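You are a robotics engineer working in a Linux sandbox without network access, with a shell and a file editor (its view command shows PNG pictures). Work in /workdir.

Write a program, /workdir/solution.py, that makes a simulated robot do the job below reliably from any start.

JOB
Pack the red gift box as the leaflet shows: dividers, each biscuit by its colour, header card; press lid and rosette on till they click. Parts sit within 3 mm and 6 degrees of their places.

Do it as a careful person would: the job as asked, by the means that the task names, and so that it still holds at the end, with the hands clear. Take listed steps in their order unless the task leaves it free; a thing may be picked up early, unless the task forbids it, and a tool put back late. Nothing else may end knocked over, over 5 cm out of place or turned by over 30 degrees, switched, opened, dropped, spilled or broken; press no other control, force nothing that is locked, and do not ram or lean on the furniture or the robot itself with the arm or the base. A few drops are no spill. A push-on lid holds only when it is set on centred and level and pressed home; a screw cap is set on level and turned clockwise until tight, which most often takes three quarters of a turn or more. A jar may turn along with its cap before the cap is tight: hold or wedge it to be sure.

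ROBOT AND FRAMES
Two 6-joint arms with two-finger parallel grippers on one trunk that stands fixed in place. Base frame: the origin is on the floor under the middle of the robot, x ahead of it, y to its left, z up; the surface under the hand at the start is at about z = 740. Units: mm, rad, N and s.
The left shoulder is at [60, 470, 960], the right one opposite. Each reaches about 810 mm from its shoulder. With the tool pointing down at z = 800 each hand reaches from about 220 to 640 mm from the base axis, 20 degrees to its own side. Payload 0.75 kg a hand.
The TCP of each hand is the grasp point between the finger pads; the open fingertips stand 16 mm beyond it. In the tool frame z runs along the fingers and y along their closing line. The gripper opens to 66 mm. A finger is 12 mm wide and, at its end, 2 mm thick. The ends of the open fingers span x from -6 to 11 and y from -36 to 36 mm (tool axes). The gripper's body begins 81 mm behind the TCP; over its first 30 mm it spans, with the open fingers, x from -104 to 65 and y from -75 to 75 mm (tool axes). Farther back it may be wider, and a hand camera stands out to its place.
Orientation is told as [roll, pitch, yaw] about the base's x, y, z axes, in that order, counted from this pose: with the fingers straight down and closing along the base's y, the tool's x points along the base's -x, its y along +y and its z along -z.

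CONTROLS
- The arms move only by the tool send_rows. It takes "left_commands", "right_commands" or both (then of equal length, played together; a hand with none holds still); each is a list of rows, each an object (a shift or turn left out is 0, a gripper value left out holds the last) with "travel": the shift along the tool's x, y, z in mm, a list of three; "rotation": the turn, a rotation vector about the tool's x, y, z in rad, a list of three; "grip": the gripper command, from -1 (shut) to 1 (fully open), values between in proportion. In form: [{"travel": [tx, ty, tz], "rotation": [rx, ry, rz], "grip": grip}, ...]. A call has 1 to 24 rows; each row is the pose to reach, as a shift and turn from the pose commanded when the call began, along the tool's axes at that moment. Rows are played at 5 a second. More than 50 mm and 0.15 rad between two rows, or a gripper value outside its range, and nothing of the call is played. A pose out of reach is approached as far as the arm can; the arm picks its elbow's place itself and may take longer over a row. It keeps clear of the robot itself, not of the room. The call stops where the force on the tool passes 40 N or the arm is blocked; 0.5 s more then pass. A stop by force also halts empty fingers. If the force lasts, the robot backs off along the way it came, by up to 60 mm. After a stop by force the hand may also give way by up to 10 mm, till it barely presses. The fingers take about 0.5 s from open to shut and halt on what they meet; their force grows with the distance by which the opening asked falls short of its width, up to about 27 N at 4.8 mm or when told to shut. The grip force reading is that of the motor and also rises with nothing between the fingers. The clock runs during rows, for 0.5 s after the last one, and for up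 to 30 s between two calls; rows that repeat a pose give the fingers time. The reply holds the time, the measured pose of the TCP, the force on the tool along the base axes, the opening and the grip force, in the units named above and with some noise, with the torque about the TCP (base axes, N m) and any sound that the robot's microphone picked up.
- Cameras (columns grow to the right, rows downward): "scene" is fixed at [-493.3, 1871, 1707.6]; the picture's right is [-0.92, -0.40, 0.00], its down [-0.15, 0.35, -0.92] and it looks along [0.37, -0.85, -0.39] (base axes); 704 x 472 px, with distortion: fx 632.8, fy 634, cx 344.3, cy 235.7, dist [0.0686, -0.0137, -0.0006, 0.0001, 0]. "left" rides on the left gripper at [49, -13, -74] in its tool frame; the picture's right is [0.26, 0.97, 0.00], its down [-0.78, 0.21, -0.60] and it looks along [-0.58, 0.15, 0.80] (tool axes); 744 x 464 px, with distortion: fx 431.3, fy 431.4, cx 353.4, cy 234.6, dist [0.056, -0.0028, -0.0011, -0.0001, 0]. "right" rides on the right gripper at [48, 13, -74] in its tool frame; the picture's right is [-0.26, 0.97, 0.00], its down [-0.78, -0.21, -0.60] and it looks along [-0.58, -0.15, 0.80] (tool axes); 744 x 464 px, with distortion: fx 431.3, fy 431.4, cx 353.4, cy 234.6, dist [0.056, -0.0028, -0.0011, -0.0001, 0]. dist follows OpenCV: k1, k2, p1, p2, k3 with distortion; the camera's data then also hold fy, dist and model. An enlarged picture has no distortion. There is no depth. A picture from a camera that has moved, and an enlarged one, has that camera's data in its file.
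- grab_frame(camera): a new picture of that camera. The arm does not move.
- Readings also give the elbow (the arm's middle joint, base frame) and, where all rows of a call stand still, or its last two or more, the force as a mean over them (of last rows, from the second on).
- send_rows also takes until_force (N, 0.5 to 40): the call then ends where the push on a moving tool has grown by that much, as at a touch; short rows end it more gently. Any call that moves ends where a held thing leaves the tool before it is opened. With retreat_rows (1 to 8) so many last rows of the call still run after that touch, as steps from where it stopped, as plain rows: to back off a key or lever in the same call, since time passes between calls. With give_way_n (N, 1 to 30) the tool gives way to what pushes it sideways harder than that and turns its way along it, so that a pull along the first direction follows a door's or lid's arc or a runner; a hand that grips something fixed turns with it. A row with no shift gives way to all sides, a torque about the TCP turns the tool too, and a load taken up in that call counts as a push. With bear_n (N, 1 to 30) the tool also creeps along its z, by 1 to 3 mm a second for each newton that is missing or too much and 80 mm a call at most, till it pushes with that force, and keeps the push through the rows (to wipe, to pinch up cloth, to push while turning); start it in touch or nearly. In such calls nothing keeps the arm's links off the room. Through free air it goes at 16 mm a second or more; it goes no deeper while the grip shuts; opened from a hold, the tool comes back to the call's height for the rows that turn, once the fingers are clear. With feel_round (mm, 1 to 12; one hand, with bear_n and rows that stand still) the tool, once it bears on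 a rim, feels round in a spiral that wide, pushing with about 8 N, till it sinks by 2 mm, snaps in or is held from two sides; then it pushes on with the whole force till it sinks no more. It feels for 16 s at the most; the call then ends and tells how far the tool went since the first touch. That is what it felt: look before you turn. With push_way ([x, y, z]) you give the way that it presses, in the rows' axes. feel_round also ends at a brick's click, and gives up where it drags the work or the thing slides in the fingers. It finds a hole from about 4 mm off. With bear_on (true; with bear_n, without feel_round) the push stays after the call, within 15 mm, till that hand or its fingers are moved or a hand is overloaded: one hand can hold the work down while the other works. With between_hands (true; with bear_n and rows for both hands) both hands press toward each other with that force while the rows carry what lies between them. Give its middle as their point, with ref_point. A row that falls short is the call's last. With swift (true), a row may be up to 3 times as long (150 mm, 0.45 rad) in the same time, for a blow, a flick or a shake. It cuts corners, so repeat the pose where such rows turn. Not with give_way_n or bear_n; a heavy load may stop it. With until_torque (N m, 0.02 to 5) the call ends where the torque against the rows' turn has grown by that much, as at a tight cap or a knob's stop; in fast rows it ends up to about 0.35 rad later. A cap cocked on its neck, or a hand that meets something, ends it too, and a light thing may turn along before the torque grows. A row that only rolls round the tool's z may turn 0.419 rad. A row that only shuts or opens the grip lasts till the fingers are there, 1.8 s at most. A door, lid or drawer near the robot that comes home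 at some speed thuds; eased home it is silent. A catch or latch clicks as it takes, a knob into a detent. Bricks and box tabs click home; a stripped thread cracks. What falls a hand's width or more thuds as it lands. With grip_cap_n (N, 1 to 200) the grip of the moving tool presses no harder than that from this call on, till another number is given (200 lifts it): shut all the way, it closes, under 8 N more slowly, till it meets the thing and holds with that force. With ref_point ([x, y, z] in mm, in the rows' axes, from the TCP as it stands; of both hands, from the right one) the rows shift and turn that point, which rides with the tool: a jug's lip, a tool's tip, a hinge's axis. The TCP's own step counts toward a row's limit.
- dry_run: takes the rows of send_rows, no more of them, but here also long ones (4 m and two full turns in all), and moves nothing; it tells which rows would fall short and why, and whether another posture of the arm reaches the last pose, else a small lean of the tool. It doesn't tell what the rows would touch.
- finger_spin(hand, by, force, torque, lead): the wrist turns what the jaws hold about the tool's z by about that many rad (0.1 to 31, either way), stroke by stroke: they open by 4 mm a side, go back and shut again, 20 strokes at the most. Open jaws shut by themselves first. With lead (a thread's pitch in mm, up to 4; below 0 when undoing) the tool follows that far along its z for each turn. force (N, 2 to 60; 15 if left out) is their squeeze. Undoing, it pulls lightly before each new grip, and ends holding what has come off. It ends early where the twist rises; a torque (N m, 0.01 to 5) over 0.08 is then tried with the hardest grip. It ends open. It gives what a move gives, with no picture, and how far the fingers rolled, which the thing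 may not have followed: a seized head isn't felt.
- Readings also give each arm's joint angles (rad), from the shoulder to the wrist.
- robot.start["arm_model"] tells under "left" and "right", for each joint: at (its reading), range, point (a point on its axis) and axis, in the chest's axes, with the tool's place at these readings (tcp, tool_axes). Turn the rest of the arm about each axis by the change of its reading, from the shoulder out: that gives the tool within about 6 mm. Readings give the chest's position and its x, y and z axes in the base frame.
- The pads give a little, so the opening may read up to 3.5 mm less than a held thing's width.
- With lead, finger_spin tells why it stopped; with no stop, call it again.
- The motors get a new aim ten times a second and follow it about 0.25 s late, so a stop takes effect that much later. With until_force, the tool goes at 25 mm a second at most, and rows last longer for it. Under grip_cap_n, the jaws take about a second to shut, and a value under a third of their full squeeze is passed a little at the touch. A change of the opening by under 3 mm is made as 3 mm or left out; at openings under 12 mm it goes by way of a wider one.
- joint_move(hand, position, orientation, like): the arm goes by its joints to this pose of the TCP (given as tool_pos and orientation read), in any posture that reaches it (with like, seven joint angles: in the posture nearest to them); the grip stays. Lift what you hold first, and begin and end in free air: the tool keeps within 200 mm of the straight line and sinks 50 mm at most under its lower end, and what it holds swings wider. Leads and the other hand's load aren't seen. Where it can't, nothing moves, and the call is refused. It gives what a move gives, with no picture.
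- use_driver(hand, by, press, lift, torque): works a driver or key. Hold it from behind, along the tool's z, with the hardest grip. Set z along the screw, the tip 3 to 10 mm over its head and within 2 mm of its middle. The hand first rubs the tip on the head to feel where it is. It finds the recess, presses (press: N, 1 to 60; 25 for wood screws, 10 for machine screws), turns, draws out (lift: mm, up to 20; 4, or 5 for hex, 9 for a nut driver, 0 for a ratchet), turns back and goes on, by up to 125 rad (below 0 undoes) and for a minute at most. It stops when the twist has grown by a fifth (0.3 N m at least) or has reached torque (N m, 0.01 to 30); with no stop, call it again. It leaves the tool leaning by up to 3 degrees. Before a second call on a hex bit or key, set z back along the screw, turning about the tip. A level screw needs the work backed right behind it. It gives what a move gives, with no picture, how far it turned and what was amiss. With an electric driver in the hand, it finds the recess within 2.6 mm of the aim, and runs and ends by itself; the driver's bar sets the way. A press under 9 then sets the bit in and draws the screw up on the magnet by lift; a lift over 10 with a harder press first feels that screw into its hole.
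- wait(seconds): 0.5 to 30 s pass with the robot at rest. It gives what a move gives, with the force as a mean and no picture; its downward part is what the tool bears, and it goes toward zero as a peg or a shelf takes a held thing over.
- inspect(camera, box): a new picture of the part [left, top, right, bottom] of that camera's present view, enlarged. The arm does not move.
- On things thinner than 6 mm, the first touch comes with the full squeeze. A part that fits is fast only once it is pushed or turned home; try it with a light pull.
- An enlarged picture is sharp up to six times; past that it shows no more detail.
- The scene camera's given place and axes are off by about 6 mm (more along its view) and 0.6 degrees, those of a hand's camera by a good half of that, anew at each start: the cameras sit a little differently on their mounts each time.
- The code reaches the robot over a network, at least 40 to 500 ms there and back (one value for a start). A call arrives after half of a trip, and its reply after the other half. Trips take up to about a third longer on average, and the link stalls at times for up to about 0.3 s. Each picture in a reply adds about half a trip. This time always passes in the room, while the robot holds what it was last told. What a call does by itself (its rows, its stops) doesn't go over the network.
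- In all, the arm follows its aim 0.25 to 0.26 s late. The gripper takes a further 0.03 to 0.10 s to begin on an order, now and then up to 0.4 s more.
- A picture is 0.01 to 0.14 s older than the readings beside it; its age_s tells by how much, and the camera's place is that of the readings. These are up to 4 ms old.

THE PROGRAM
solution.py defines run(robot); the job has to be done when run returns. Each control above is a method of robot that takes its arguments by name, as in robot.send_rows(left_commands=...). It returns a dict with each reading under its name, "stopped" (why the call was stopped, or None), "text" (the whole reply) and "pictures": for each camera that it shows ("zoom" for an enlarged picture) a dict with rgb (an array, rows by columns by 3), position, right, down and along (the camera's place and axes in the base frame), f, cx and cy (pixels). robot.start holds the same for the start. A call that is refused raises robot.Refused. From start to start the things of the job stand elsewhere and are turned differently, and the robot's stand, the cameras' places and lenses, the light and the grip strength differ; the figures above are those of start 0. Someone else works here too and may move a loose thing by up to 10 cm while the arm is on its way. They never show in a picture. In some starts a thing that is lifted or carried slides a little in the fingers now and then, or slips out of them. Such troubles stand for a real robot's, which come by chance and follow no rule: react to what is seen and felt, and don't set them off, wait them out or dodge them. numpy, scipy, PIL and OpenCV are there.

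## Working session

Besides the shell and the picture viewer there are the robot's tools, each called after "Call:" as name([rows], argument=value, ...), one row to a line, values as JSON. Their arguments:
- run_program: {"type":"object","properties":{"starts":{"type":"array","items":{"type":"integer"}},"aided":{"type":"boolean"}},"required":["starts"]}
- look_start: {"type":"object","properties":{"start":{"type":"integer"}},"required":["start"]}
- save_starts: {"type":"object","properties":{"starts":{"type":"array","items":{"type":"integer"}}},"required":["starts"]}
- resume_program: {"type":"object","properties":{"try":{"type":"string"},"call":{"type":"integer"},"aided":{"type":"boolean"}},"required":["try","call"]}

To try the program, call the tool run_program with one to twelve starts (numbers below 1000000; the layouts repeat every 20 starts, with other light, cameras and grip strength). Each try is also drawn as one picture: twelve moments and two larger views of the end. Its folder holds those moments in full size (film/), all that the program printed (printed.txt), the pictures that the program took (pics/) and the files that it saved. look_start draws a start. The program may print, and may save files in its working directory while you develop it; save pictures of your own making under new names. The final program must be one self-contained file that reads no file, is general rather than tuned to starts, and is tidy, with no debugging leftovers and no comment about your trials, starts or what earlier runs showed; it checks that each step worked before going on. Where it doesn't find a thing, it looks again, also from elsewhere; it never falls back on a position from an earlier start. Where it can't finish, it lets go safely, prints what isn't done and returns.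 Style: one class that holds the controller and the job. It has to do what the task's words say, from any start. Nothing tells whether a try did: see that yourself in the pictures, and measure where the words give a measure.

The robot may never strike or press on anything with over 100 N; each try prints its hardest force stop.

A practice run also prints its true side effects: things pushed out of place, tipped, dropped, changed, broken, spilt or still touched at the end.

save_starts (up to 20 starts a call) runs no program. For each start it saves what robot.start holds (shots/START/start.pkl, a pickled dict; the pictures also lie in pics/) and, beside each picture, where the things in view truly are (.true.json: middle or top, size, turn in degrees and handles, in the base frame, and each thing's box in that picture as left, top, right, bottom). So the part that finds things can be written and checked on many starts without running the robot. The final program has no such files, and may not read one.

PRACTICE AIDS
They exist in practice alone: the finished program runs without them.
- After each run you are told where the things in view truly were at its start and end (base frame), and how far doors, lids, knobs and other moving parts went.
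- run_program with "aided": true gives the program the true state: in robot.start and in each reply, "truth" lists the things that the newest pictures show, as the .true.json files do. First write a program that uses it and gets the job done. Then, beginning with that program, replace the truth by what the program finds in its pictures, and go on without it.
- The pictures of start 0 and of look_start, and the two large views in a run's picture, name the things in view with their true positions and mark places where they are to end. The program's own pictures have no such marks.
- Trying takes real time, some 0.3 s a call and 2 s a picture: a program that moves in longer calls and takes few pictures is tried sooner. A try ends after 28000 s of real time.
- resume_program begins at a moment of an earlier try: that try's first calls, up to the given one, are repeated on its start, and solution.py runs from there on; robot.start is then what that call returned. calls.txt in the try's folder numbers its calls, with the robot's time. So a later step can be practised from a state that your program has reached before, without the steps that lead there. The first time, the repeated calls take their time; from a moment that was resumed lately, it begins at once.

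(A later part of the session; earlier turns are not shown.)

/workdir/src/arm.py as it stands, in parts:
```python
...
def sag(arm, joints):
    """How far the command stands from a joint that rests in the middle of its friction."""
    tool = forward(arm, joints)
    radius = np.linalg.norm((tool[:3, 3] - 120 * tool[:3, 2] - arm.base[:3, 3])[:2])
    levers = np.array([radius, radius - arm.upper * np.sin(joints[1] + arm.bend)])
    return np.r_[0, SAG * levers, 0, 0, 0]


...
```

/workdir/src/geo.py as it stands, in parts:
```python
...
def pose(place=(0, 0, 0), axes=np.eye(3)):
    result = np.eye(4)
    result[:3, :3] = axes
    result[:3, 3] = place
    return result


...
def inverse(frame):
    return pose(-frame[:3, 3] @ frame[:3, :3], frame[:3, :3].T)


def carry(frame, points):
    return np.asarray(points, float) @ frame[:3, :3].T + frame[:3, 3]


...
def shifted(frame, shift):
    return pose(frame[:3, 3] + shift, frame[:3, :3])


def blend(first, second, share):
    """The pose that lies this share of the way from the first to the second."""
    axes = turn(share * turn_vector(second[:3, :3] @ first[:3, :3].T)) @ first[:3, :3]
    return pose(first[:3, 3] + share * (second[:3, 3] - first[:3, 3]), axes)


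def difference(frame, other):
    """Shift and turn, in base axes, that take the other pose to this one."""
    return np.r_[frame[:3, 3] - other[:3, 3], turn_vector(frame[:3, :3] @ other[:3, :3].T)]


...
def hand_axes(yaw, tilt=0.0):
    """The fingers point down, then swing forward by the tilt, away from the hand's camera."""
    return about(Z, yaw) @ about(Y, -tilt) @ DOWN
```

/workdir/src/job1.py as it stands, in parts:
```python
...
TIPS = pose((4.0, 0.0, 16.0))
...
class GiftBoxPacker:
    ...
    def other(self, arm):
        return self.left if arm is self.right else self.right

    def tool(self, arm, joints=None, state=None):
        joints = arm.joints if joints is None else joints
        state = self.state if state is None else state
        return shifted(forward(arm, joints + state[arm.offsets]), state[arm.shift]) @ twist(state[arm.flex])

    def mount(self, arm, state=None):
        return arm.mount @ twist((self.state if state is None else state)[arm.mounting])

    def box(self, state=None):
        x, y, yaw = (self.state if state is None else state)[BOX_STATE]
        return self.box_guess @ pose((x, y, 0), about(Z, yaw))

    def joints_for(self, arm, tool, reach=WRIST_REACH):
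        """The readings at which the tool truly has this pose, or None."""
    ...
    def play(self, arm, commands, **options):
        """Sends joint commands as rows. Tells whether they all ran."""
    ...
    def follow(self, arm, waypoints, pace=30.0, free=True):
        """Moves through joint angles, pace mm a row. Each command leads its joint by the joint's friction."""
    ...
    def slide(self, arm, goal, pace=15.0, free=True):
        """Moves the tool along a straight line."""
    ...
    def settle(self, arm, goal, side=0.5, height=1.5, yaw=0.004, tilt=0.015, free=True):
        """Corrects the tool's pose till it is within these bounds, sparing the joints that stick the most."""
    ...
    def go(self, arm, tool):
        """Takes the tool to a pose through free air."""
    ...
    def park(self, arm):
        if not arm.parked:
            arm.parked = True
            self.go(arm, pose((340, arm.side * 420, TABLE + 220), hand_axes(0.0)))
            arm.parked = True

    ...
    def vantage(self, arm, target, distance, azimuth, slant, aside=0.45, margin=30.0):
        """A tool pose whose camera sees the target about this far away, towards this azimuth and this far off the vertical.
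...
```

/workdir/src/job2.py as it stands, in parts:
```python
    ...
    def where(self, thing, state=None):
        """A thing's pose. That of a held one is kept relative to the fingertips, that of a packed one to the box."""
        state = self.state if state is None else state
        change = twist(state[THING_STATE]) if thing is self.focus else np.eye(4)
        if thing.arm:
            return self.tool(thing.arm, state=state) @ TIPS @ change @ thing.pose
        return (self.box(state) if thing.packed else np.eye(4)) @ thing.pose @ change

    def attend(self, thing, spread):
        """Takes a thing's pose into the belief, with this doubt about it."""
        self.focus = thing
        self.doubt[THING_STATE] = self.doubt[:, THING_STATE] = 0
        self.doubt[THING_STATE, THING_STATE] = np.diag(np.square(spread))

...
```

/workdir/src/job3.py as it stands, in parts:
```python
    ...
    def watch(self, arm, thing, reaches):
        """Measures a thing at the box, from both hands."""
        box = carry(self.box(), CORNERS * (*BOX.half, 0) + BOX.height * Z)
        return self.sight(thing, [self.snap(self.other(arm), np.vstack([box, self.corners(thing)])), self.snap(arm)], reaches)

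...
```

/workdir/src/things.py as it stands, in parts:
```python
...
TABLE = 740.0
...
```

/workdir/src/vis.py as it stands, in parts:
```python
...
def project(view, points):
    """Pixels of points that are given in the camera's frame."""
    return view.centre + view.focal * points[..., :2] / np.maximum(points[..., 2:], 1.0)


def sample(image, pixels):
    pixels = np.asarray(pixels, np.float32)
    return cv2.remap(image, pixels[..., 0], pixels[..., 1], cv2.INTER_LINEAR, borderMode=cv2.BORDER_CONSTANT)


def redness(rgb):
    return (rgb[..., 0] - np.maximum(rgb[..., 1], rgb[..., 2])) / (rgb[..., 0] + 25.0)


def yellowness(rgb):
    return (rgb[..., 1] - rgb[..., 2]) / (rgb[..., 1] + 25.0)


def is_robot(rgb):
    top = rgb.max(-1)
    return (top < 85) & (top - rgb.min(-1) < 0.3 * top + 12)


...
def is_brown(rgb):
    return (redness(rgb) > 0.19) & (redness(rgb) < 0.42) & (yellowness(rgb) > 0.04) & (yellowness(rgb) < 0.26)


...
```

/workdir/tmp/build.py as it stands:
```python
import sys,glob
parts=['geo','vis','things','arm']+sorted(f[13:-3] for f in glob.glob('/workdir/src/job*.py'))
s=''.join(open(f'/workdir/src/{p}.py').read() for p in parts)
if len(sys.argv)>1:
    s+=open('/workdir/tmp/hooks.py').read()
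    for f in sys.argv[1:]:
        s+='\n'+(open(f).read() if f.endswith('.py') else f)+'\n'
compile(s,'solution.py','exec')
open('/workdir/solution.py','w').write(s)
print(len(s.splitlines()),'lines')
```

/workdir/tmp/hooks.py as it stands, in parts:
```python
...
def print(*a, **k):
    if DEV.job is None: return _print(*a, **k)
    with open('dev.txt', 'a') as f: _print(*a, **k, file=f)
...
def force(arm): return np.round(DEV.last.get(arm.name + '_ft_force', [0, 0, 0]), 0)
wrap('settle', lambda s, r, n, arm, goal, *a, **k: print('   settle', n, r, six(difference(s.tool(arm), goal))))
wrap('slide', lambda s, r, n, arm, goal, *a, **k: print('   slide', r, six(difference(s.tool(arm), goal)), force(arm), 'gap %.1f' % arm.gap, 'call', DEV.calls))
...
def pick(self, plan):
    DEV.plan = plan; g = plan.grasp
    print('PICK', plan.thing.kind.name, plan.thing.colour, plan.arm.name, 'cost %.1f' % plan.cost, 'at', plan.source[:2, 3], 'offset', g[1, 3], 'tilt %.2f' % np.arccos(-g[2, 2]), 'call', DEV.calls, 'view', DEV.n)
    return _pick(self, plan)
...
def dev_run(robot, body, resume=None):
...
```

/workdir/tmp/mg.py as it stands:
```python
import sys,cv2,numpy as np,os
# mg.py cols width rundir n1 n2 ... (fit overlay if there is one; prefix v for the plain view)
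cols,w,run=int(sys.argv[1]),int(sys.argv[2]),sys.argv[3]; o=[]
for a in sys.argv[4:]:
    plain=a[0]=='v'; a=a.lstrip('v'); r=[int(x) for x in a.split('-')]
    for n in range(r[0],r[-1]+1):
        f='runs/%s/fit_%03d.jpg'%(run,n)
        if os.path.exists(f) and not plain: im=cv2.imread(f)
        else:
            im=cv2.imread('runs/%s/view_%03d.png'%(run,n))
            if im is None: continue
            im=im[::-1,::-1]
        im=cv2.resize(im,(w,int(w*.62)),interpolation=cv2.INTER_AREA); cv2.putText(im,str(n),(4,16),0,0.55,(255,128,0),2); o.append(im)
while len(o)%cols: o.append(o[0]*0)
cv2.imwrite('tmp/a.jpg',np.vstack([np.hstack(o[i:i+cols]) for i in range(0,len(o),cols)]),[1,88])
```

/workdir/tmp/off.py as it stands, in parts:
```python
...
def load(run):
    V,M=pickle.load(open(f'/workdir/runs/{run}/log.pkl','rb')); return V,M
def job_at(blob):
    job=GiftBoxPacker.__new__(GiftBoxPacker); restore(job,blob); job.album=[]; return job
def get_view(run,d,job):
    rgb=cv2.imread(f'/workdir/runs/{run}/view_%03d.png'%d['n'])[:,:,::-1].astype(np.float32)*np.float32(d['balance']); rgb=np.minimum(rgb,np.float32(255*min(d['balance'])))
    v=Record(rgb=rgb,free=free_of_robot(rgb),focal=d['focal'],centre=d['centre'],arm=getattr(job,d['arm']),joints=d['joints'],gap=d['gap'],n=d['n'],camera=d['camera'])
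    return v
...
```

```bash
cd /workdir; grep 'settle\|slide\|miss' runs/015_start3/dev.txt | sed -n '16,42p' | cut -c1-120; python tmp/mg.py 2 744 015_start3 12-15 20 26
```

```text
   slide True [0.6 0.2 1.0 | 0.1 -0.1 0.0] [ 2. -0. -1.] gap 1.1 call 101
   slide True [0.0 -1.3 -1.2 | -0.1 0.1 -0.1] [-3. -3. -2.] gap 1.1 call 107
   settle 2 True [-0.5 0.2 -0.5 | -0.0 -0.0 -0.1]
   settle 0 True [-0.5 -0.1 -0.7 | -0.0 -0.1 0.0]
   slide True [3.6 3.7 18.6 | 1.0 -1.0 -0.0] [-5. -6. 16.] gap 1.6 call 112
   miss 5.9 19.9
   slide True [0.3 1.8 -0.9 | 0.1 -0.2 0.0] [5. 7. 0.] gap 1.6 call 115
   slide True [0.4 -0.7 1.9 | -0.2 0.2 0.0] [-3. -4. -2.] gap 1.6 call 118
   settle 0 True [0.4 -0.7 1.9 | -0.2 0.2 0.0]
   settle 3 True [-0.1 0.0 0.0 | 0.1 -0.1 0.0]
   slide True [0.4 0.4 5.4 | 0.1 -0.0 0.0] [-10. -13.   3.] gap 1.1 call 124
   miss 1.9 13.9
   slide True [0.1 -0.1 -0.1 | 0.0 0.1 -0.0] [-6. -8. -3.] gap 1.1 call 127
   slide True [-0.7 0.1 1.6 | 0.2 -0.1 -0.0] [ 4.  5. -1.] gap 1.1 call 130
   settle 0 True [-0.7 0.1 1.6 | 0.2 -0.1 -0.0]
   settle 1 True [0.3 0.1 1.7 | 0.3 -0.2 0.1]
   slide True [3.6 0.9 26.5 | 0.7 -0.9 0.2] [-14. -15.  23.] gap 1.4 call 134
   miss 4.3 25.1
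   slide True [1.2 -0.0 -0.3 | 0.1 -0.0 -0.0] [7. 7. 0.] gap 1.1 call 137
   slide True [1.7 0.4 2.3 | 0.0 -0.2 0.0] [ -9. -12.  -2.] gap 1.1 call 140
   settle 1 True [0.5 -0.8 1.3 | -0.3 0.2 0.1]
   settle 1 True [0.1 -0.5 1.2 | -0.2 0.2 -0.0]
   slide True [-0.2 0.3 0.6 | 0.1 0.3 0.1] [1. 1. 2.] gap 1.1 call 145
   miss 0.7 1.3
   slide True [0.2 0.1 -1.0 | 0.0 -0.1 -0.0] [ 8.  9. -2.] gap 13.2 call 149
   slide True [-0.7 0.3 -1.6 | 0.1 0.3 0.1] [-1. -1. -5.] gap 13.2 call 157
   settle 0 True [-0.7 0.3 -1.6 | 0.1 0.3 0.1]
```

View /workdir/tmp/a.jpg

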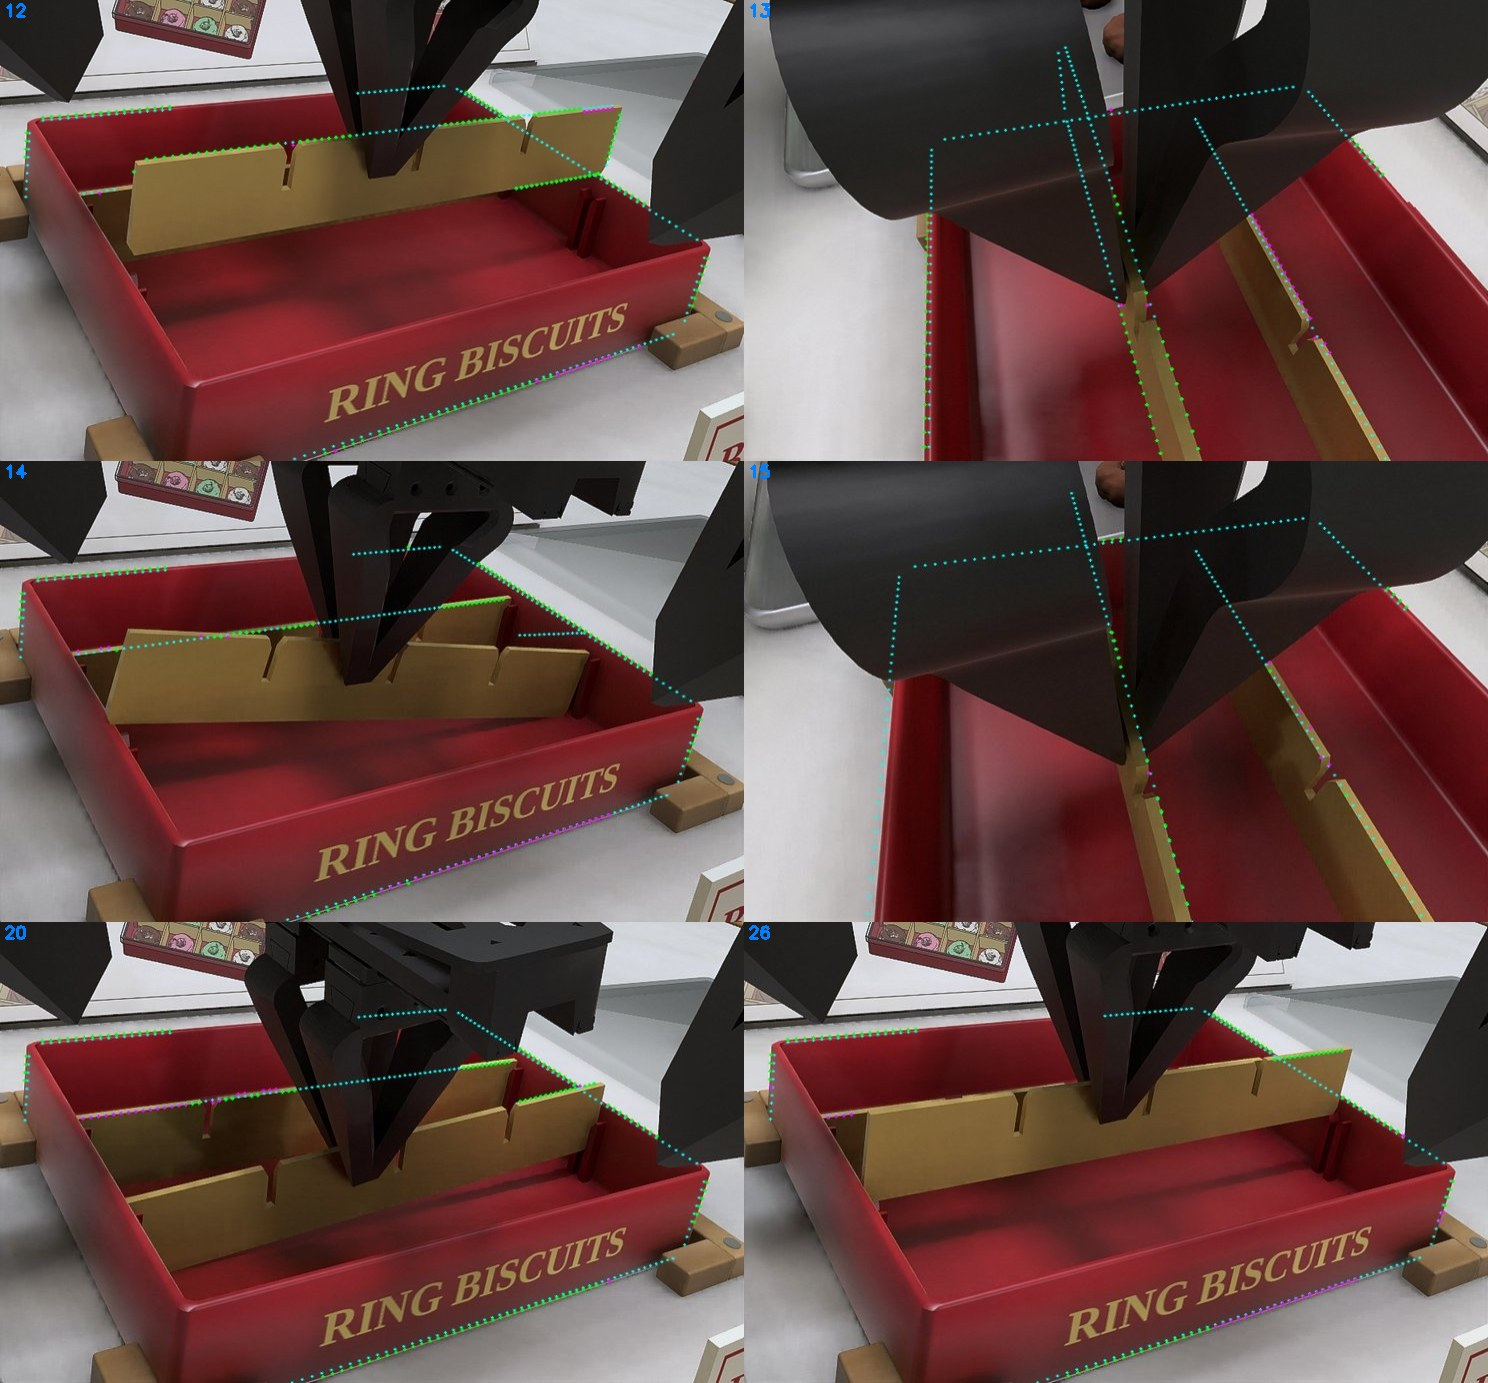

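```bash
cd /workdir; python - <<'E'
import json,glob
f=sorted(glob.glob('shots/3/pics/*.true.json'))
for g in f[:1]:
    d=json.load(open(g)); 
    for t in (d if isinstance(d,list) else d.get('things',d))[:7]: print(str(t)[:260])
E
grep -n 'inspect' runs/015_start3/calls.txt | sed -n '8,20p' | tr '\n' ';'
cat > tmp/exp6.py <<'E'
def body(job):
    step=job.steps[1]
    plan=[job.plan(t,t.pose,job.box()@step.place) for t in job.things if t.kind is step.kind and not t.packed][0]
    job.pick(plan); arm=plan.arm; thing=plan.thing; place=plan.place
    goal=lambda rise: shifted(job.box() @ place @ inverse(TIPS @ thing.pose), rise * Z)
    job.go(arm,goal(44)); o=job.other(arm)
    p=carry(job.box(),(-24,0,40))
    job.go(o,job.vantage(o,p,230,0.0,0.9))
    job.attend(thing, (3, 0.4, 3, 0.015, 0.06, 0.01)); job.watch(arm,thing,(10,6,3,1.5,.8))
    job.slide(arm,goal(37)); job.settle(arm,goal(37)); job.watch(arm,thing,(2,1,.7))
    for y in (95,-95):
        px=project(o.lens,carry(inverse(job.tool(o)@job.mount(o))@job.box(),(-24,y,36)))
        r=job.robot.inspect(camera=o.name,box=[int(v) for v in (px[0]-62,px[1]-39,px[0]+62,px[1]+39)])
        cv2.imwrite('z%d.png'%(y>0),r['pictures']['zoom']['rgb'][::-1,::-1,::-1])
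    job.go(o,job.vantage(o,carry(job.box(),(-24,-95,30)),170,-1.3,0.8))
    px=project(o.lens,carry(inverse(job.tool(o)@job.mount(o))@job.box(),(-24,-95,30)))
    r=job.robot.inspect(camera=o.name,box=[int(v) for v in (px[0]-62,px[1]-39,px[0]+62,px[1]+39)])
    cv2.imwrite('z2.png',r['pictures']['zoom']['rgb'][::-1,::-1,::-1])
def run(robot): dev_run(robot,body,('015_start3','step0'))
E
python tmp/build.py tmp/exp6.py
```

```text
{'name': 'long divider', 'centre': [364.0, -350.0, 762.0], 'size': [190.0, 2.0, 28.0], 'yaw': -90.0, 'tilt': 0, 'foot_top_z': [748.0, 776.0]}
{'name': 'long divider', 'centre': [396.0, -350.0, 762.0], 'size': [190.0, 2.0, 28.0], 'yaw': -90.0, 'tilt': 0, 'foot_top_z': [748.0, 776.0]}
{'name': 'short divider', 'centre': [268.0, -350.0, 762.0], 'size': [141.0, 2.0, 28.0], 'yaw': -90.0, 'tilt': 0, 'foot_top_z': [748.0, 776.0]}
{'name': 'short divider', 'centre': [300.0, -350.0, 762.0], 'size': [141.0, 2.0, 28.0], 'yaw': -90.0, 'tilt': 0, 'foot_top_z': [748.0, 776.0]}
{'name': 'short divider', 'centre': [332.0, -350.0, 762.0], 'size': [141.0, 2.0, 28.0], 'yaw': -90.0, 'tilt': 0, 'foot_top_z': [748.0, 776.0]}
{'name': 'iced biscuit', 'centre': [381.0, 205.0, 752.0], 'size': [37.0, 37.0, 16.0], 'yaw': -128.0, 'tilt': 0, 'foot_top_z': [744.0, 760.0], 'box': [463, 65, 514, 119]}
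{'name': 'iced biscuit', 'centre': [339.0, 63.0, 752.0], 'size': [37.0, 37.0, 16.0], 'yaw': -33.0, 'tilt': 0, 'foot_top_z': [744.0, 760.0], 'box': [274, -4, 328, 19]}
21:21 32.0 s inspect;23:23 35.7 s inspect;25:25 40.2 s inspect;28:28 49.2 s inspect;30:30 52.6 s inspect;32:32 57.7 s inspect;34:34 60.7 s inspect;36:36 64.4 s inspect;40:40 74.6 s inspect;42:42 78.0 s inspect;44:44 81.1 s inspect;46:46 84.5 s inspect;48:48 87.8 s inspect;1463 lines
```

Call:
resume_program(try="015_start3", call=92)

```text
start 3: the program ran to its end; ended at 193 s after 15 calls; force stops 0; side effects: gift long is still touched; picture: runs/016_start3/film.png
truly, at the start (base frame, mm): long divider middle [364.0, -350.0, 762.0], turned -90.0 degrees; long divider middle [396.0, -350.0, 762.0], turned -90.0 degrees; short divider middle [268.0, -350.0, 762.0], turned -90.0 degrees; short divider middle [300.0, -350.0, 762.0], turned -90.0 degrees; short divider middle [332.0, -350.0, 762.0], turned -90.0 degrees; iced biscuit middle [381.0, 205.0, 752.0], turned -128.0 degrees; iced biscuit middle [339.0, 63.0, 752.0], turned -33.0 degrees; iced biscuit middle [326.0, 128.0, 752.0], turned -16.0 degrees; iced biscuit middle [303.0, 262.0, 752.0], turned 45.0 degrees; iced biscuit middle [394.0, 142.0, 752.0], turned 37.0 degrees; iced biscuit middle [369.0, 270.0, 752.0], turned 174.0 degrees; iced biscuit middle [316.0, 193.0, 752.0], turned -35.0 degrees; iced biscuit middle [457.0, 152.0, 752.0], turned -82.0 degrees; iced biscuit middle [448.0, 216.0, 752.0], turned 138.0 degrees; iced biscuit middle [403.0, 72.0, 752.0], turned -102.0 degrees; iced biscuit middle [469.0, 84.0, 752.0], turned -110.0 degrees
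truly, at the end (base frame, mm): long divider middle [466.0, -106.0, 758.0], turned -90.0 degrees; long divider middle [418.0, -94.0, 805.0], turned -90.0 degrees; short divider middle [268.0, -350.0, 762.0], turned -90.0 degrees; short divider middle [300.0, -350.0, 762.0], turned -90.0 degrees; short divider middle [332.0, -350.0, 762.0], turned -90.0 degrees; iced biscuit middle [381.0, 205.0, 752.0], turned -128.0 degrees; iced biscuit middle [339.0, 63.0, 752.0], turned -33.0 degrees; iced biscuit middle [326.0, 128.0, 752.0], turned -16.0 degrees; iced biscuit middle [303.0, 262.0, 752.0], turned 45.0 degrees; iced biscuit middle [394.0, 142.0, 752.0], turned 37.0 degrees; iced biscuit middle [369.0, 270.0, 752.0], turned 174.0 degrees; iced biscuit middle [316.0, 193.0, 752.0], turned -35.0 degrees; iced biscuit middle [457.0, 152.0, 752.0], turned -82.0 degrees; iced biscuit middle [448.0, 216.0, 752.0], turned 138.0 degrees; iced biscuit middle [403.0, 72.0, 752.0], turned -102.0 degrees; iced biscuit middle [469.0, 84.0, 752.0], turned -110.0 degrees
EXC error("OpenCV(4.12.0) /io/opencv/modules/imgproc/src/imgwarp.cpp:1703: error: (-215:Assertion failed) !_map1.empty() in function 'remap'\n")
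```

```bash
cd /workdir/runs/016_start3; grep -v 'settle\|slide' dev.txt | cut -c1-200; python -c "
import cv2,numpy as np,os
a=[cv2.imread(f) for f in ('z1.png','z0.png','z2.png','fit_003.jpg') if os.path.exists(f)]
a=[cv2.resize(i,(744,462)) for i in a]
while len(a)<4: a.append(a[0]*0)
cv2.imwrite('/workdir/tmp/a.jpg',np.vstack([np.hstack(a[:2]),np.hstack(a[2:])]))"
```

```text
PICK long divider None right cost 0.8 at [ 396.5  -347.75] offset 24.0 tilt 0.00 call 92 view 0
   fit sight<g [0] hits [37  1 63] of [44 26 79] strain 6.9
   sight True long divider in box [-43.8 -255.5 21.9 | -0.0 -3.6 -0.1] 
  dev_run:1439
  body:1452
  watch:1241
  g:1397
  sight:1152
  fit:1365
  fit:311
  find_edges:267
  <genexpr>:267
  sample:123
 error("OpenCV(4.12.0) /io/opencv/modules/imgproc/src/imgwarp.cpp:1703: error: (-215:Assertion failed) !_map1.empty() in function 'remap'\n")
calls 107 views 3 cpu 3Traceback (most recent call last):
  File "<string>", line 5, in <module>
    while len(a)<4: a.append(a[0]*0)
                             ~^^^
IndexError: list index out of range
```

View /workdir/tmp/a.jpg

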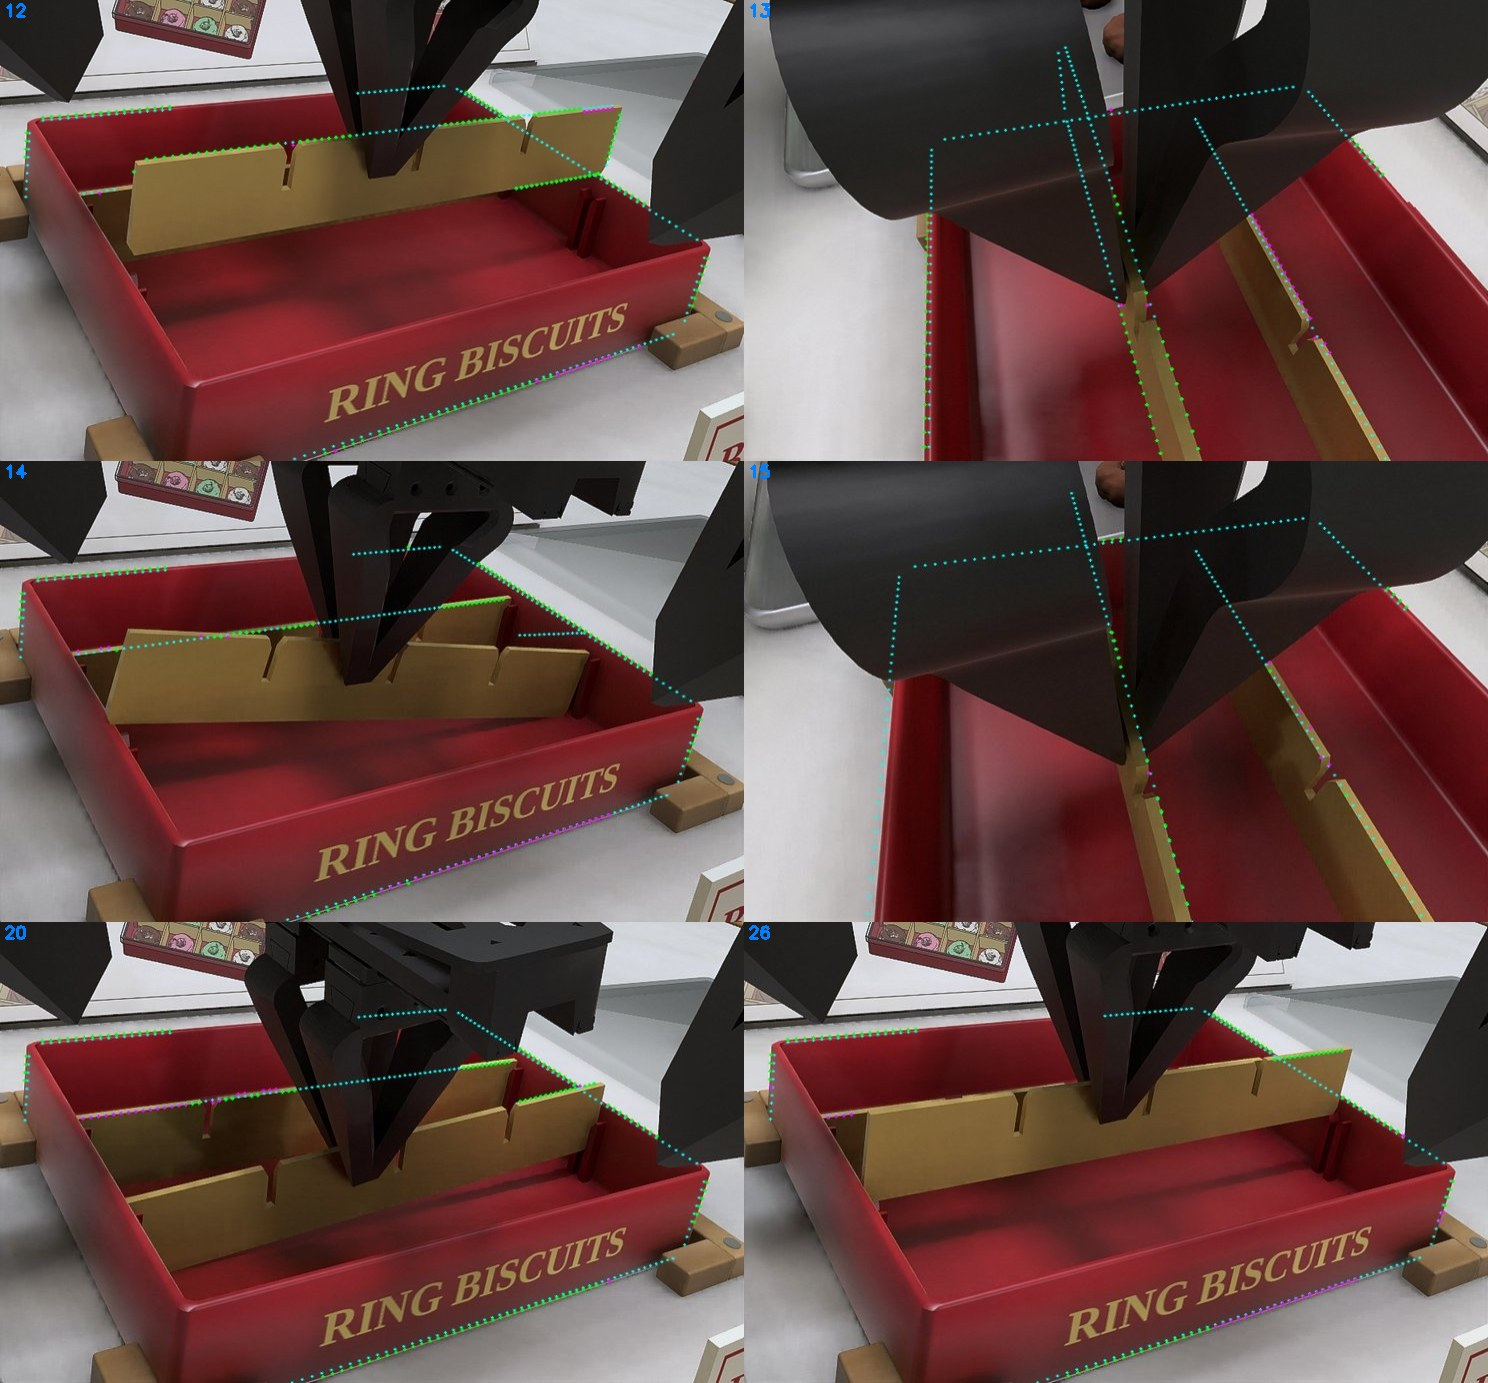

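```bash
cd /workdir; python - <<'E'
def sub(f,a,b,n=1):
    s=open(f).read(); assert s.count(a)>=1,(f,a); open(f,'w').write(s.replace(a,b) if n==0 else s.replace(a,b,n))
sub('src/vis.py','''    pixels = np.asarray(pixels, np.float32)
''','''    pixels = np.asarray(pixels, np.float32)
    if not pixels.size:
        return np.zeros(pixels.shape[:2] + image.shape[2:], np.float32)
''')
E
cat > /workdir/tmp/sub.py <<'E'
def sub(f,a,b,n=1):
    s=open(f).read(); assert s.count(a)>=1,(f,a); open(f,'w').write(s.replace(a,b) if n==0 else s.replace(a,b,n))
def cut(f,a,b,new):
    s=open(f).read(); i=s.index(a); j=s.index(b,i+1) if b else len(s); open(f,'w').write(s[:i]+new+s[j:])
E
python tmp/build.py tmp/exp6.py
```

```text
1465 lines
```

Call:
resume_program(try="015_start3", call=92)

```text
start 3: the program ran to its end; ended at 204 s after 26 calls; force stops 0; side effects: gift long is still touched; picture: runs/017_start3/film.png
truly, at the start (base frame, mm): long divider middle [364.0, -350.0, 762.0], turned -90.0 degrees; long divider middle [396.0, -350.0, 762.0], turned -90.0 degrees; short divider middle [268.0, -350.0, 762.0], turned -90.0 degrees; short divider middle [300.0, -350.0, 762.0], turned -90.0 degrees; short divider middle [332.0, -350.0, 762.0], turned -90.0 degrees; iced biscuit middle [381.0, 205.0, 752.0], turned -128.0 degrees; iced biscuit middle [339.0, 63.0, 752.0], turned -33.0 degrees; iced biscuit middle [326.0, 128.0, 752.0], turned -16.0 degrees; iced biscuit middle [303.0, 262.0, 752.0], turned 45.0 degrees; iced biscuit middle [394.0, 142.0, 752.0], turned 37.0 degrees; iced biscuit middle [369.0, 270.0, 752.0], turned 174.0 degrees; iced biscuit middle [316.0, 193.0, 752.0], turned -35.0 degrees; iced biscuit middle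 [457.0, 152.0, 752.0], turned -82.0 degrees; iced biscuit middle [448.0, 216.0, 752.0], turned 138.0 degrees; iced biscuit middle [403.0, 72.0, 752.0], turned -102.0 degrees; iced biscuit middle [469.0, 84.0, 752.0], turned -110.0 degrees
truly, at the end (base frame, mm): long divider middle [466.0, -106.0, 758.0], turned -90.0 degrees; long divider middle [417.0, -106.0, 796.0], turned -90.0 degrees; short divider middle [268.0, -350.0, 762.0], turned -90.0 degrees; short divider middle [300.0, -350.0, 762.0], turned -90.0 degrees; short divider middle [332.0, -350.0, 762.0], turned -90.0 degrees; iced biscuit middle [381.0, 205.0, 752.0], turned -128.0 degrees; iced biscuit middle [339.0, 63.0, 752.0], turned -33.0 degrees; iced biscuit middle [326.0, 128.0, 752.0], turned -16.0 degrees; iced biscuit middle [303.0, 262.0, 752.0], turned 45.0 degrees; iced biscuit middle [394.0, 142.0, 752.0], turned 37.0 degrees; iced biscuit middle [369.0, 270.0, 752.0], turned 174.0 degrees; iced biscuit middle [316.0, 193.0, 752.0], turned -35.0 degrees; iced biscuit middle [457.0, 152.0, 752.0], turned -82.0 degrees; iced biscuit middle [448.0, 216.0, 752.0], turned 138.0 degrees; iced biscuit middle [403.0, 72.0, 752.0], turned -102.0 degrees; iced biscuit middle [469.0, 84.0, 752.0], turned -110.0 degrees
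EXC ValueError('matmul: Input operand 0 does not have enough dimensions (has 0, gufunc core with signature (n?,k),(k,m?)->(n?,m?) requires 1)')
```

```bash
cd /workdir/runs/017_start3; rm ../../tmp/a.jpg; grep -v 'settle\|slide' dev.txt | cut -c1-200; python -c "
import cv2,numpy as np,os
a=[cv2.imread(f) for f in ('z1.png','z0.png','z2.png','fit_003.jpg') if os.path.exists(f)]
a=[cv2.resize(i,(744,462)) for i in a]
while len(a)<4: a.append(a[0]*0)
cv2.imwrite('/workdir/tmp/a.jpg',np.vstack([np.hstack(a[:2]),np.hstack(a[2:])]))"
```

```text
PICK long divider None right cost 0.8 at [ 396.5  -347.75] offset 24.0 tilt 0.00 call 92 view 0
   fit sight<g [0] hits [40  1 63] of [44 26 79] strain 6.1
   sight True long divider in box [-43.9 -253.8 21.9 | -0.0 -3.4 -0.1] 
   fit sight<g [1, 2] hits [44 29  0  2 63 39] of [ 75  34   0  30 153  39] strain 17.7
   sight True long divider in box [-22.7 9.8 63.7 | 0.5 0.5 -0.3] in hand [-9.5 -0.0 0.7 | -0.9 -0.4 0.1]
   fit sight<g [3, 4] hits [66 29  0  1 87 32] of [ 78  34   0  29 158  32] strain 10.2
   sight True long divider in box [-23.7 0.5 55.9 | -0.4 0.0 -0.0] in hand [-9.5 -0.0 0.4 | -0.9 -0.2 0.2]
  dev_run:1441
  body:1460
  go:959
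  joints_for:796
 ValueError('matmul: Input operand 0 does not have enough dimensions (has 0, gufunc core with signature (n?,k),(k,m?)->(n?,m?) requires 1)')
calls 118 views 5 cpu 4
```

View /workdir/tmp/a.jpg

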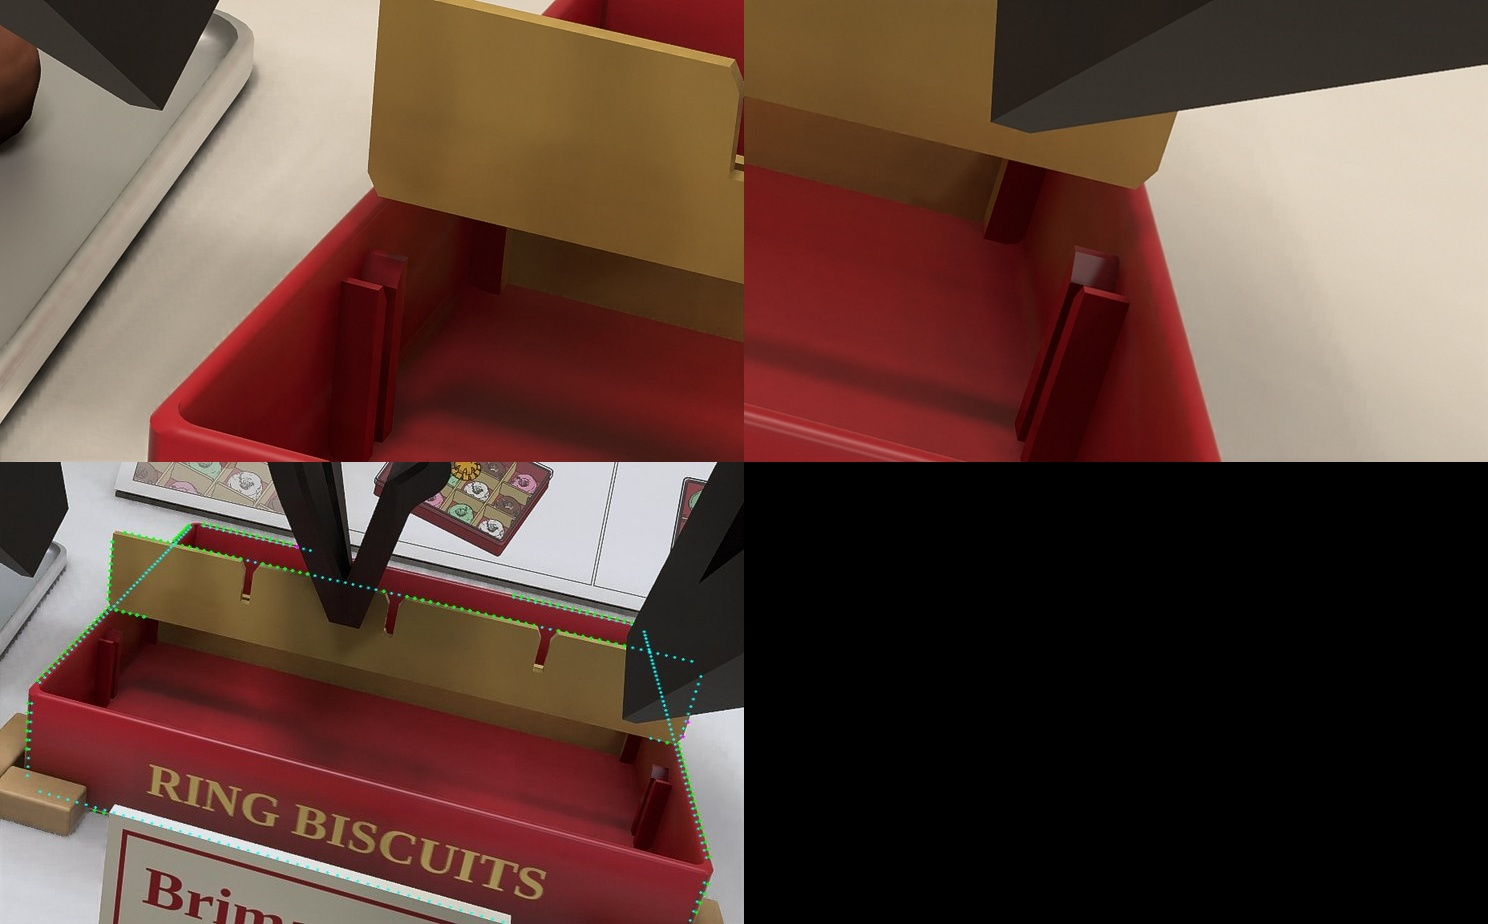

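```bash
cd /workdir; cat > tmp/exp7.py <<'E'
def creep(job, arm, start, goal, step, mode):
    count=int(round(np.linalg.norm(goal[:3,3]-start[:3,3])/step)); errs=[]
    lead=arm.lead.copy(); last=None
    for i in range(count):
        T=blend(start,goal,(i+1)/count); q=job.joints_for(arm,T)
        if mode=='follow':
            job.follow(arm,[q],1.0)
        else:
            q0=arm.joints; way=np.sign(q-q0)*(np.abs(q-q0)>6e-4)
            if last is not None and mode=='keep': way=np.where(way==0,last,way)
            l=np.where(way>0,lead[0],np.where(way<0,lead[1],lead.mean(0)))
            c=[q0+(q-q0)*s+sag(arm,q)+l*(0.9 if i==0 else 1) for s in (0.33,0.67,1.0)]
            if mode=='relax': c+= [c[-1], q+sag(arm,q)+lead.mean(0)]
            job.play(arm,c)
            ch=np.clip(0.6*(q-arm.joints),-0.003,0.003); lead+=ch*np.array([way>0,way<0]); last=way
        errs.append(difference(job.tool(arm),T)[:3])
    e=np.array(errs); print(mode,'lat',np.round(np.hypot(e[:,0],e[:,1]),1),'z',np.round(e[:,2],1))
    return np.hypot(e[:,0],e[:,1])
def body(job):
    tot={}
    job.park(job.left)
    for arm,p,yaw in ((job.right,(420,-105),1.57),(job.right,(444,-150),0.0),(job.right,(500,-60),1.57),(job.left,(444,-50),0.0)):
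        if arm is job.left: job.park(job.right)
        for mode in ('follow','relax','keep'):
            top=pose((*p,TABLE+110),hand_axes(yaw,0.1)); 
            job.go(arm,shifted(top,20*Z)); job.slide(arm,top); job.settle(arm,top)
            tot.setdefault(mode,[]).append(creep(job,arm,top,shifted(top,-24*Z),3.0,mode))
    for m in tot: print(m,np.round(np.sqrt(np.mean(np.square(tot[m]),0)),2))
def run(robot): dev_run(robot,body,('015_start3','step0'))
E
sed -i "s/^wrap('settle'/if 1: wrap('settle'/" tmp/hooks.py; python tmp/build.py tmp/exp7.py
```

```text
1475 lines
```

Call:
resume_program(try="015_start3", call=92)

```text
start 3: the program ran to its end; ended at 395 s after 136 calls; force stops 0; side effects: none; picture: runs/018_start3/film.png
truly, at the start (base frame, mm): long divider middle [364.0, -350.0, 762.0], turned -90.0 degrees; long divider middle [396.0, -350.0, 762.0], turned -90.0 degrees; short divider middle [268.0, -350.0, 762.0], turned -90.0 degrees; short divider middle [300.0, -350.0, 762.0], turned -90.0 degrees; short divider middle [332.0, -350.0, 762.0], turned -90.0 degrees; iced biscuit middle [381.0, 205.0, 752.0], turned -128.0 degrees; iced biscuit middle [339.0, 63.0, 752.0], turned -33.0 degrees; iced biscuit middle [326.0, 128.0, 752.0], turned -16.0 degrees; iced biscuit middle [303.0, 262.0, 752.0], turned 45.0 degrees; iced biscuit middle [394.0, 142.0, 752.0], turned 37.0 degrees; iced biscuit middle [369.0, 270.0, 752.0], turned 174.0 degrees; iced biscuit middle [316.0, 193.0, 752.0], turned -35.0 degrees; iced biscuit middle [457.0, 152.0, 752.0], turned -82.0 degrees; iced biscuit middle [448.0, 216.0, 752.0], turned 138.0 degrees; iced biscuit middle [403.0, 72.0, 752.0], turned -102.0 degrees;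 iced biscuit middle [469.0, 84.0, 752.0], turned -110.0 degrees
truly, at the end (base frame, mm): long divider middle [466.0, -106.0, 758.0], turned -90.0 degrees; long divider middle [396.0, -350.0, 762.0], turned -90.0 degrees; short divider middle [268.0, -350.0, 762.0], turned -90.0 degrees; short divider middle [300.0, -350.0, 762.0], turned -90.0 degrees; short divider middle [332.0, -350.0, 762.0], turned -90.0 degrees; iced biscuit middle [381.0, 205.0, 752.0], turned -128.0 degrees; iced biscuit middle [339.0, 63.0, 752.0], turned -33.0 degrees; iced biscuit middle [326.0, 128.0, 752.0], turned -16.0 degrees; iced biscuit middle [303.0, 262.0, 752.0], turned 45.0 degrees; iced biscuit middle [394.0, 142.0, 752.0], turned 37.0 degrees; iced biscuit middle [369.0, 270.0, 752.0], turned 174.0 degrees; iced biscuit middle [316.0, 193.0, 752.0], turned -35.0 degrees; iced biscuit middle [457.0, 152.0, 752.0], turned -82.0 degrees; iced biscuit middle [448.0, 216.0, 752.0], turned 138.0 degrees; iced biscuit middle [403.0, 72.0, 752.0], turned -102.0 degrees; iced biscuit middle [469.0, 84.0, 752.0], turned -110.0 degrees
EXC RuntimeError('the left arm cannot reach its goal')
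```

```bash
cd /workdir/runs/018_start3; grep -v 'settle\|slide' dev.txt | cut -c1-200
```

```text
follow lat [1.2 0.8 1.  0.6 1.9 0.4 0.7 1. ] z [ 1.1 -0.2  1.3 -0.6 -1.1  1.9 -1.4  0. ]
relax lat [0.2 0.7 0.8 0.2 0.5 1.4 0.9 1. ] z [ 1.3 -2.8 -0.4  0.5 -0.6 -0.2 -0.  -0.2]
keep lat [1.1 1.5 1.  1.4 0.6 2.1 1.2 0.6] z [ 0.4 -1.3 -0.1 -1.  -0.4  1.4  1.1  0.3]
follow lat [0.5 1.7 1.5 0.2 0.9 0.9 0.9 0.7] z [-0.7  2.1 -0.5 -1.7  0.8  0.3  0.4  1.3]
relax lat [1.5 0.1 0.3 0.5 1.  1.  0.9 0.9] z [ 0.6 -0.1  0.2  0.2 -0.7  0.3  0.3  1.3]
keep lat [1.2 1.8 0.9 1.5 0.6 1.2 1.1 0.7] z [-0.   0.4 -0.1 -0.8 -2.2 -0.3 -0.2  0.5]
follow lat [2.1 0.4 1.4 0.8 0.8 1.5 0.9 0.4] z [-1.4  0.2 -1.1  1.6  2.7  0.8 -2.6  3.8]
relax lat [1.2 1.2 0.8 3.  2.3 2.2 1.9 1.4] z [ 2.1 -3.2 -0.5 -2.1 -1.5 -7.7 -3.6 -1.5]
keep lat [0.6 1.9 1.9 1.3 0.6 2.1 1.7 1.2] z [-0.1 -5.3 -4.1 -0.1  2.8  3.4 -2.5  0.5]
  dev_run:1441
  body:1471
  go:961
 RuntimeError('the left arm cannot reach its goal')
calls 228 views 0 cpu 2
```

```bash
cd /workdir; python -c "
import cv2,numpy as np
a=cv2.imread('runs/017_start3/fit_000.jpg')[120:462,250:500]; a=cv2.resize(a,None,fx=1.35,fy=1.35)[:461]
b=cv2.imread('runs/015_start3/fit_073.jpg')[:461,130:650]; c=cv2.imread('runs/015_start3/fit_074.jpg')[:461,50:700]
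cv2.imwrite('tmp/a.jpg',np.hstack([a[:461],b[:a.shape[0]],c[:a.shape[0]]]))"
```

```text
(no output)
```

View /workdir/tmp/a.jpg

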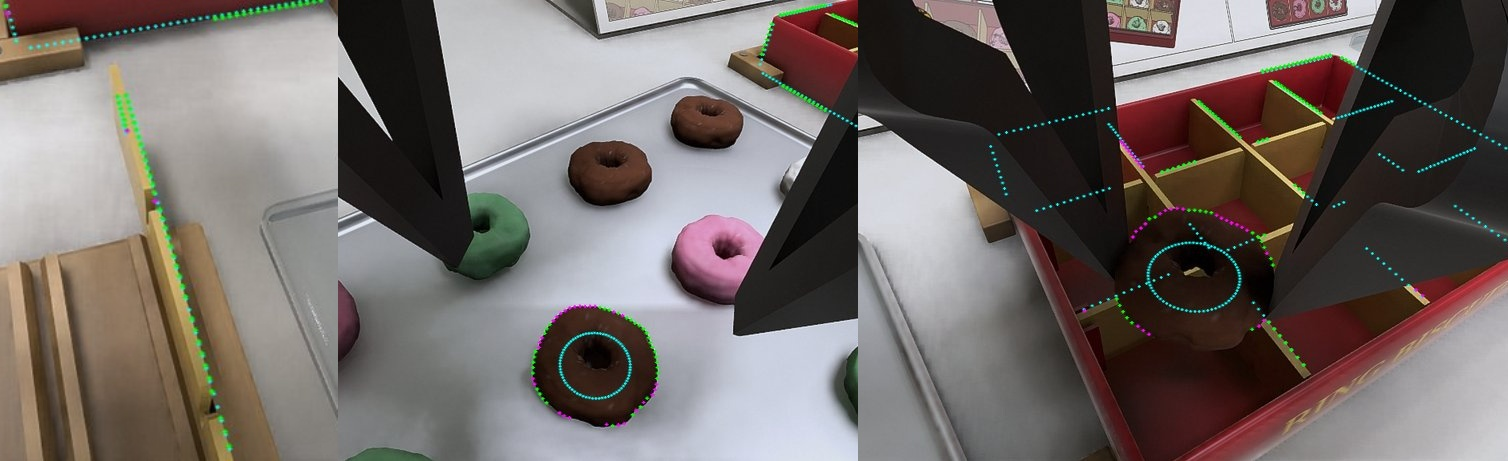

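```bash
cd /workdir; cat > tmp/t.py <<'E'
exec(open('/workdir/tmp/off.py').read())
run='015_start3'; V,M=load(run)
d=V[74]; job=job_at(d['state']); v=get_view(run,d,job)
im=v.rgb[::-1,::-1]
for x,y in ((385,220),(330,250),(315,290),(350,330),(400,338),(450,310),(455,260),(380,380),(330,370),(290,230),(500,250),(480,330),(600,330)):
    c=im[y-1:y+2,x-1:x+2].mean((0,1)); print((x,y),c,'red %.2f yel %.2f'%(redness(c),yellowness(c)),is_robot(c),is_brown(c))
E
python tmp/t.py
```

```text
(385, 220) [40.19 23.78 16.66] red 0.25 yel 0.15 True True
(330, 250) [22.45 11.29  6.66] red 0.24 yel 0.13 True True
(315, 290) [31.58 16.    8.64] red 0.28 yel 0.18 False True
(350, 330) [41.63 23.12 14.93] red 0.28 yel 0.17 False True
(400, 338) [52.08 30.35 20.48] red 0.28 yel 0.18 False True
(450, 310) [37.11 22.68 16.04] red 0.23 yel 0.14 True True
(455, 260) [22.35 11.51  6.91] red 0.23 yel 0.13 True True
(380, 380) [42.96 22.13 19.86] red 0.31 yel 0.05 True True
(330, 370) [40.09 15.56 11.35] red 0.38 yel 0.10 False True
(290, 230) [21.33 18.3  18.63] red 0.06 yel -0.01 True False
(500, 250) [43.06 34.41 31.59] red 0.13 yel 0.05 True False
(480, 330) [75.56 27.5  27.27] red 0.48 yel 0.00 False False
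(600, 330) [127.44  46.68  50.59] red 0.50 yel -0.05 False False
```

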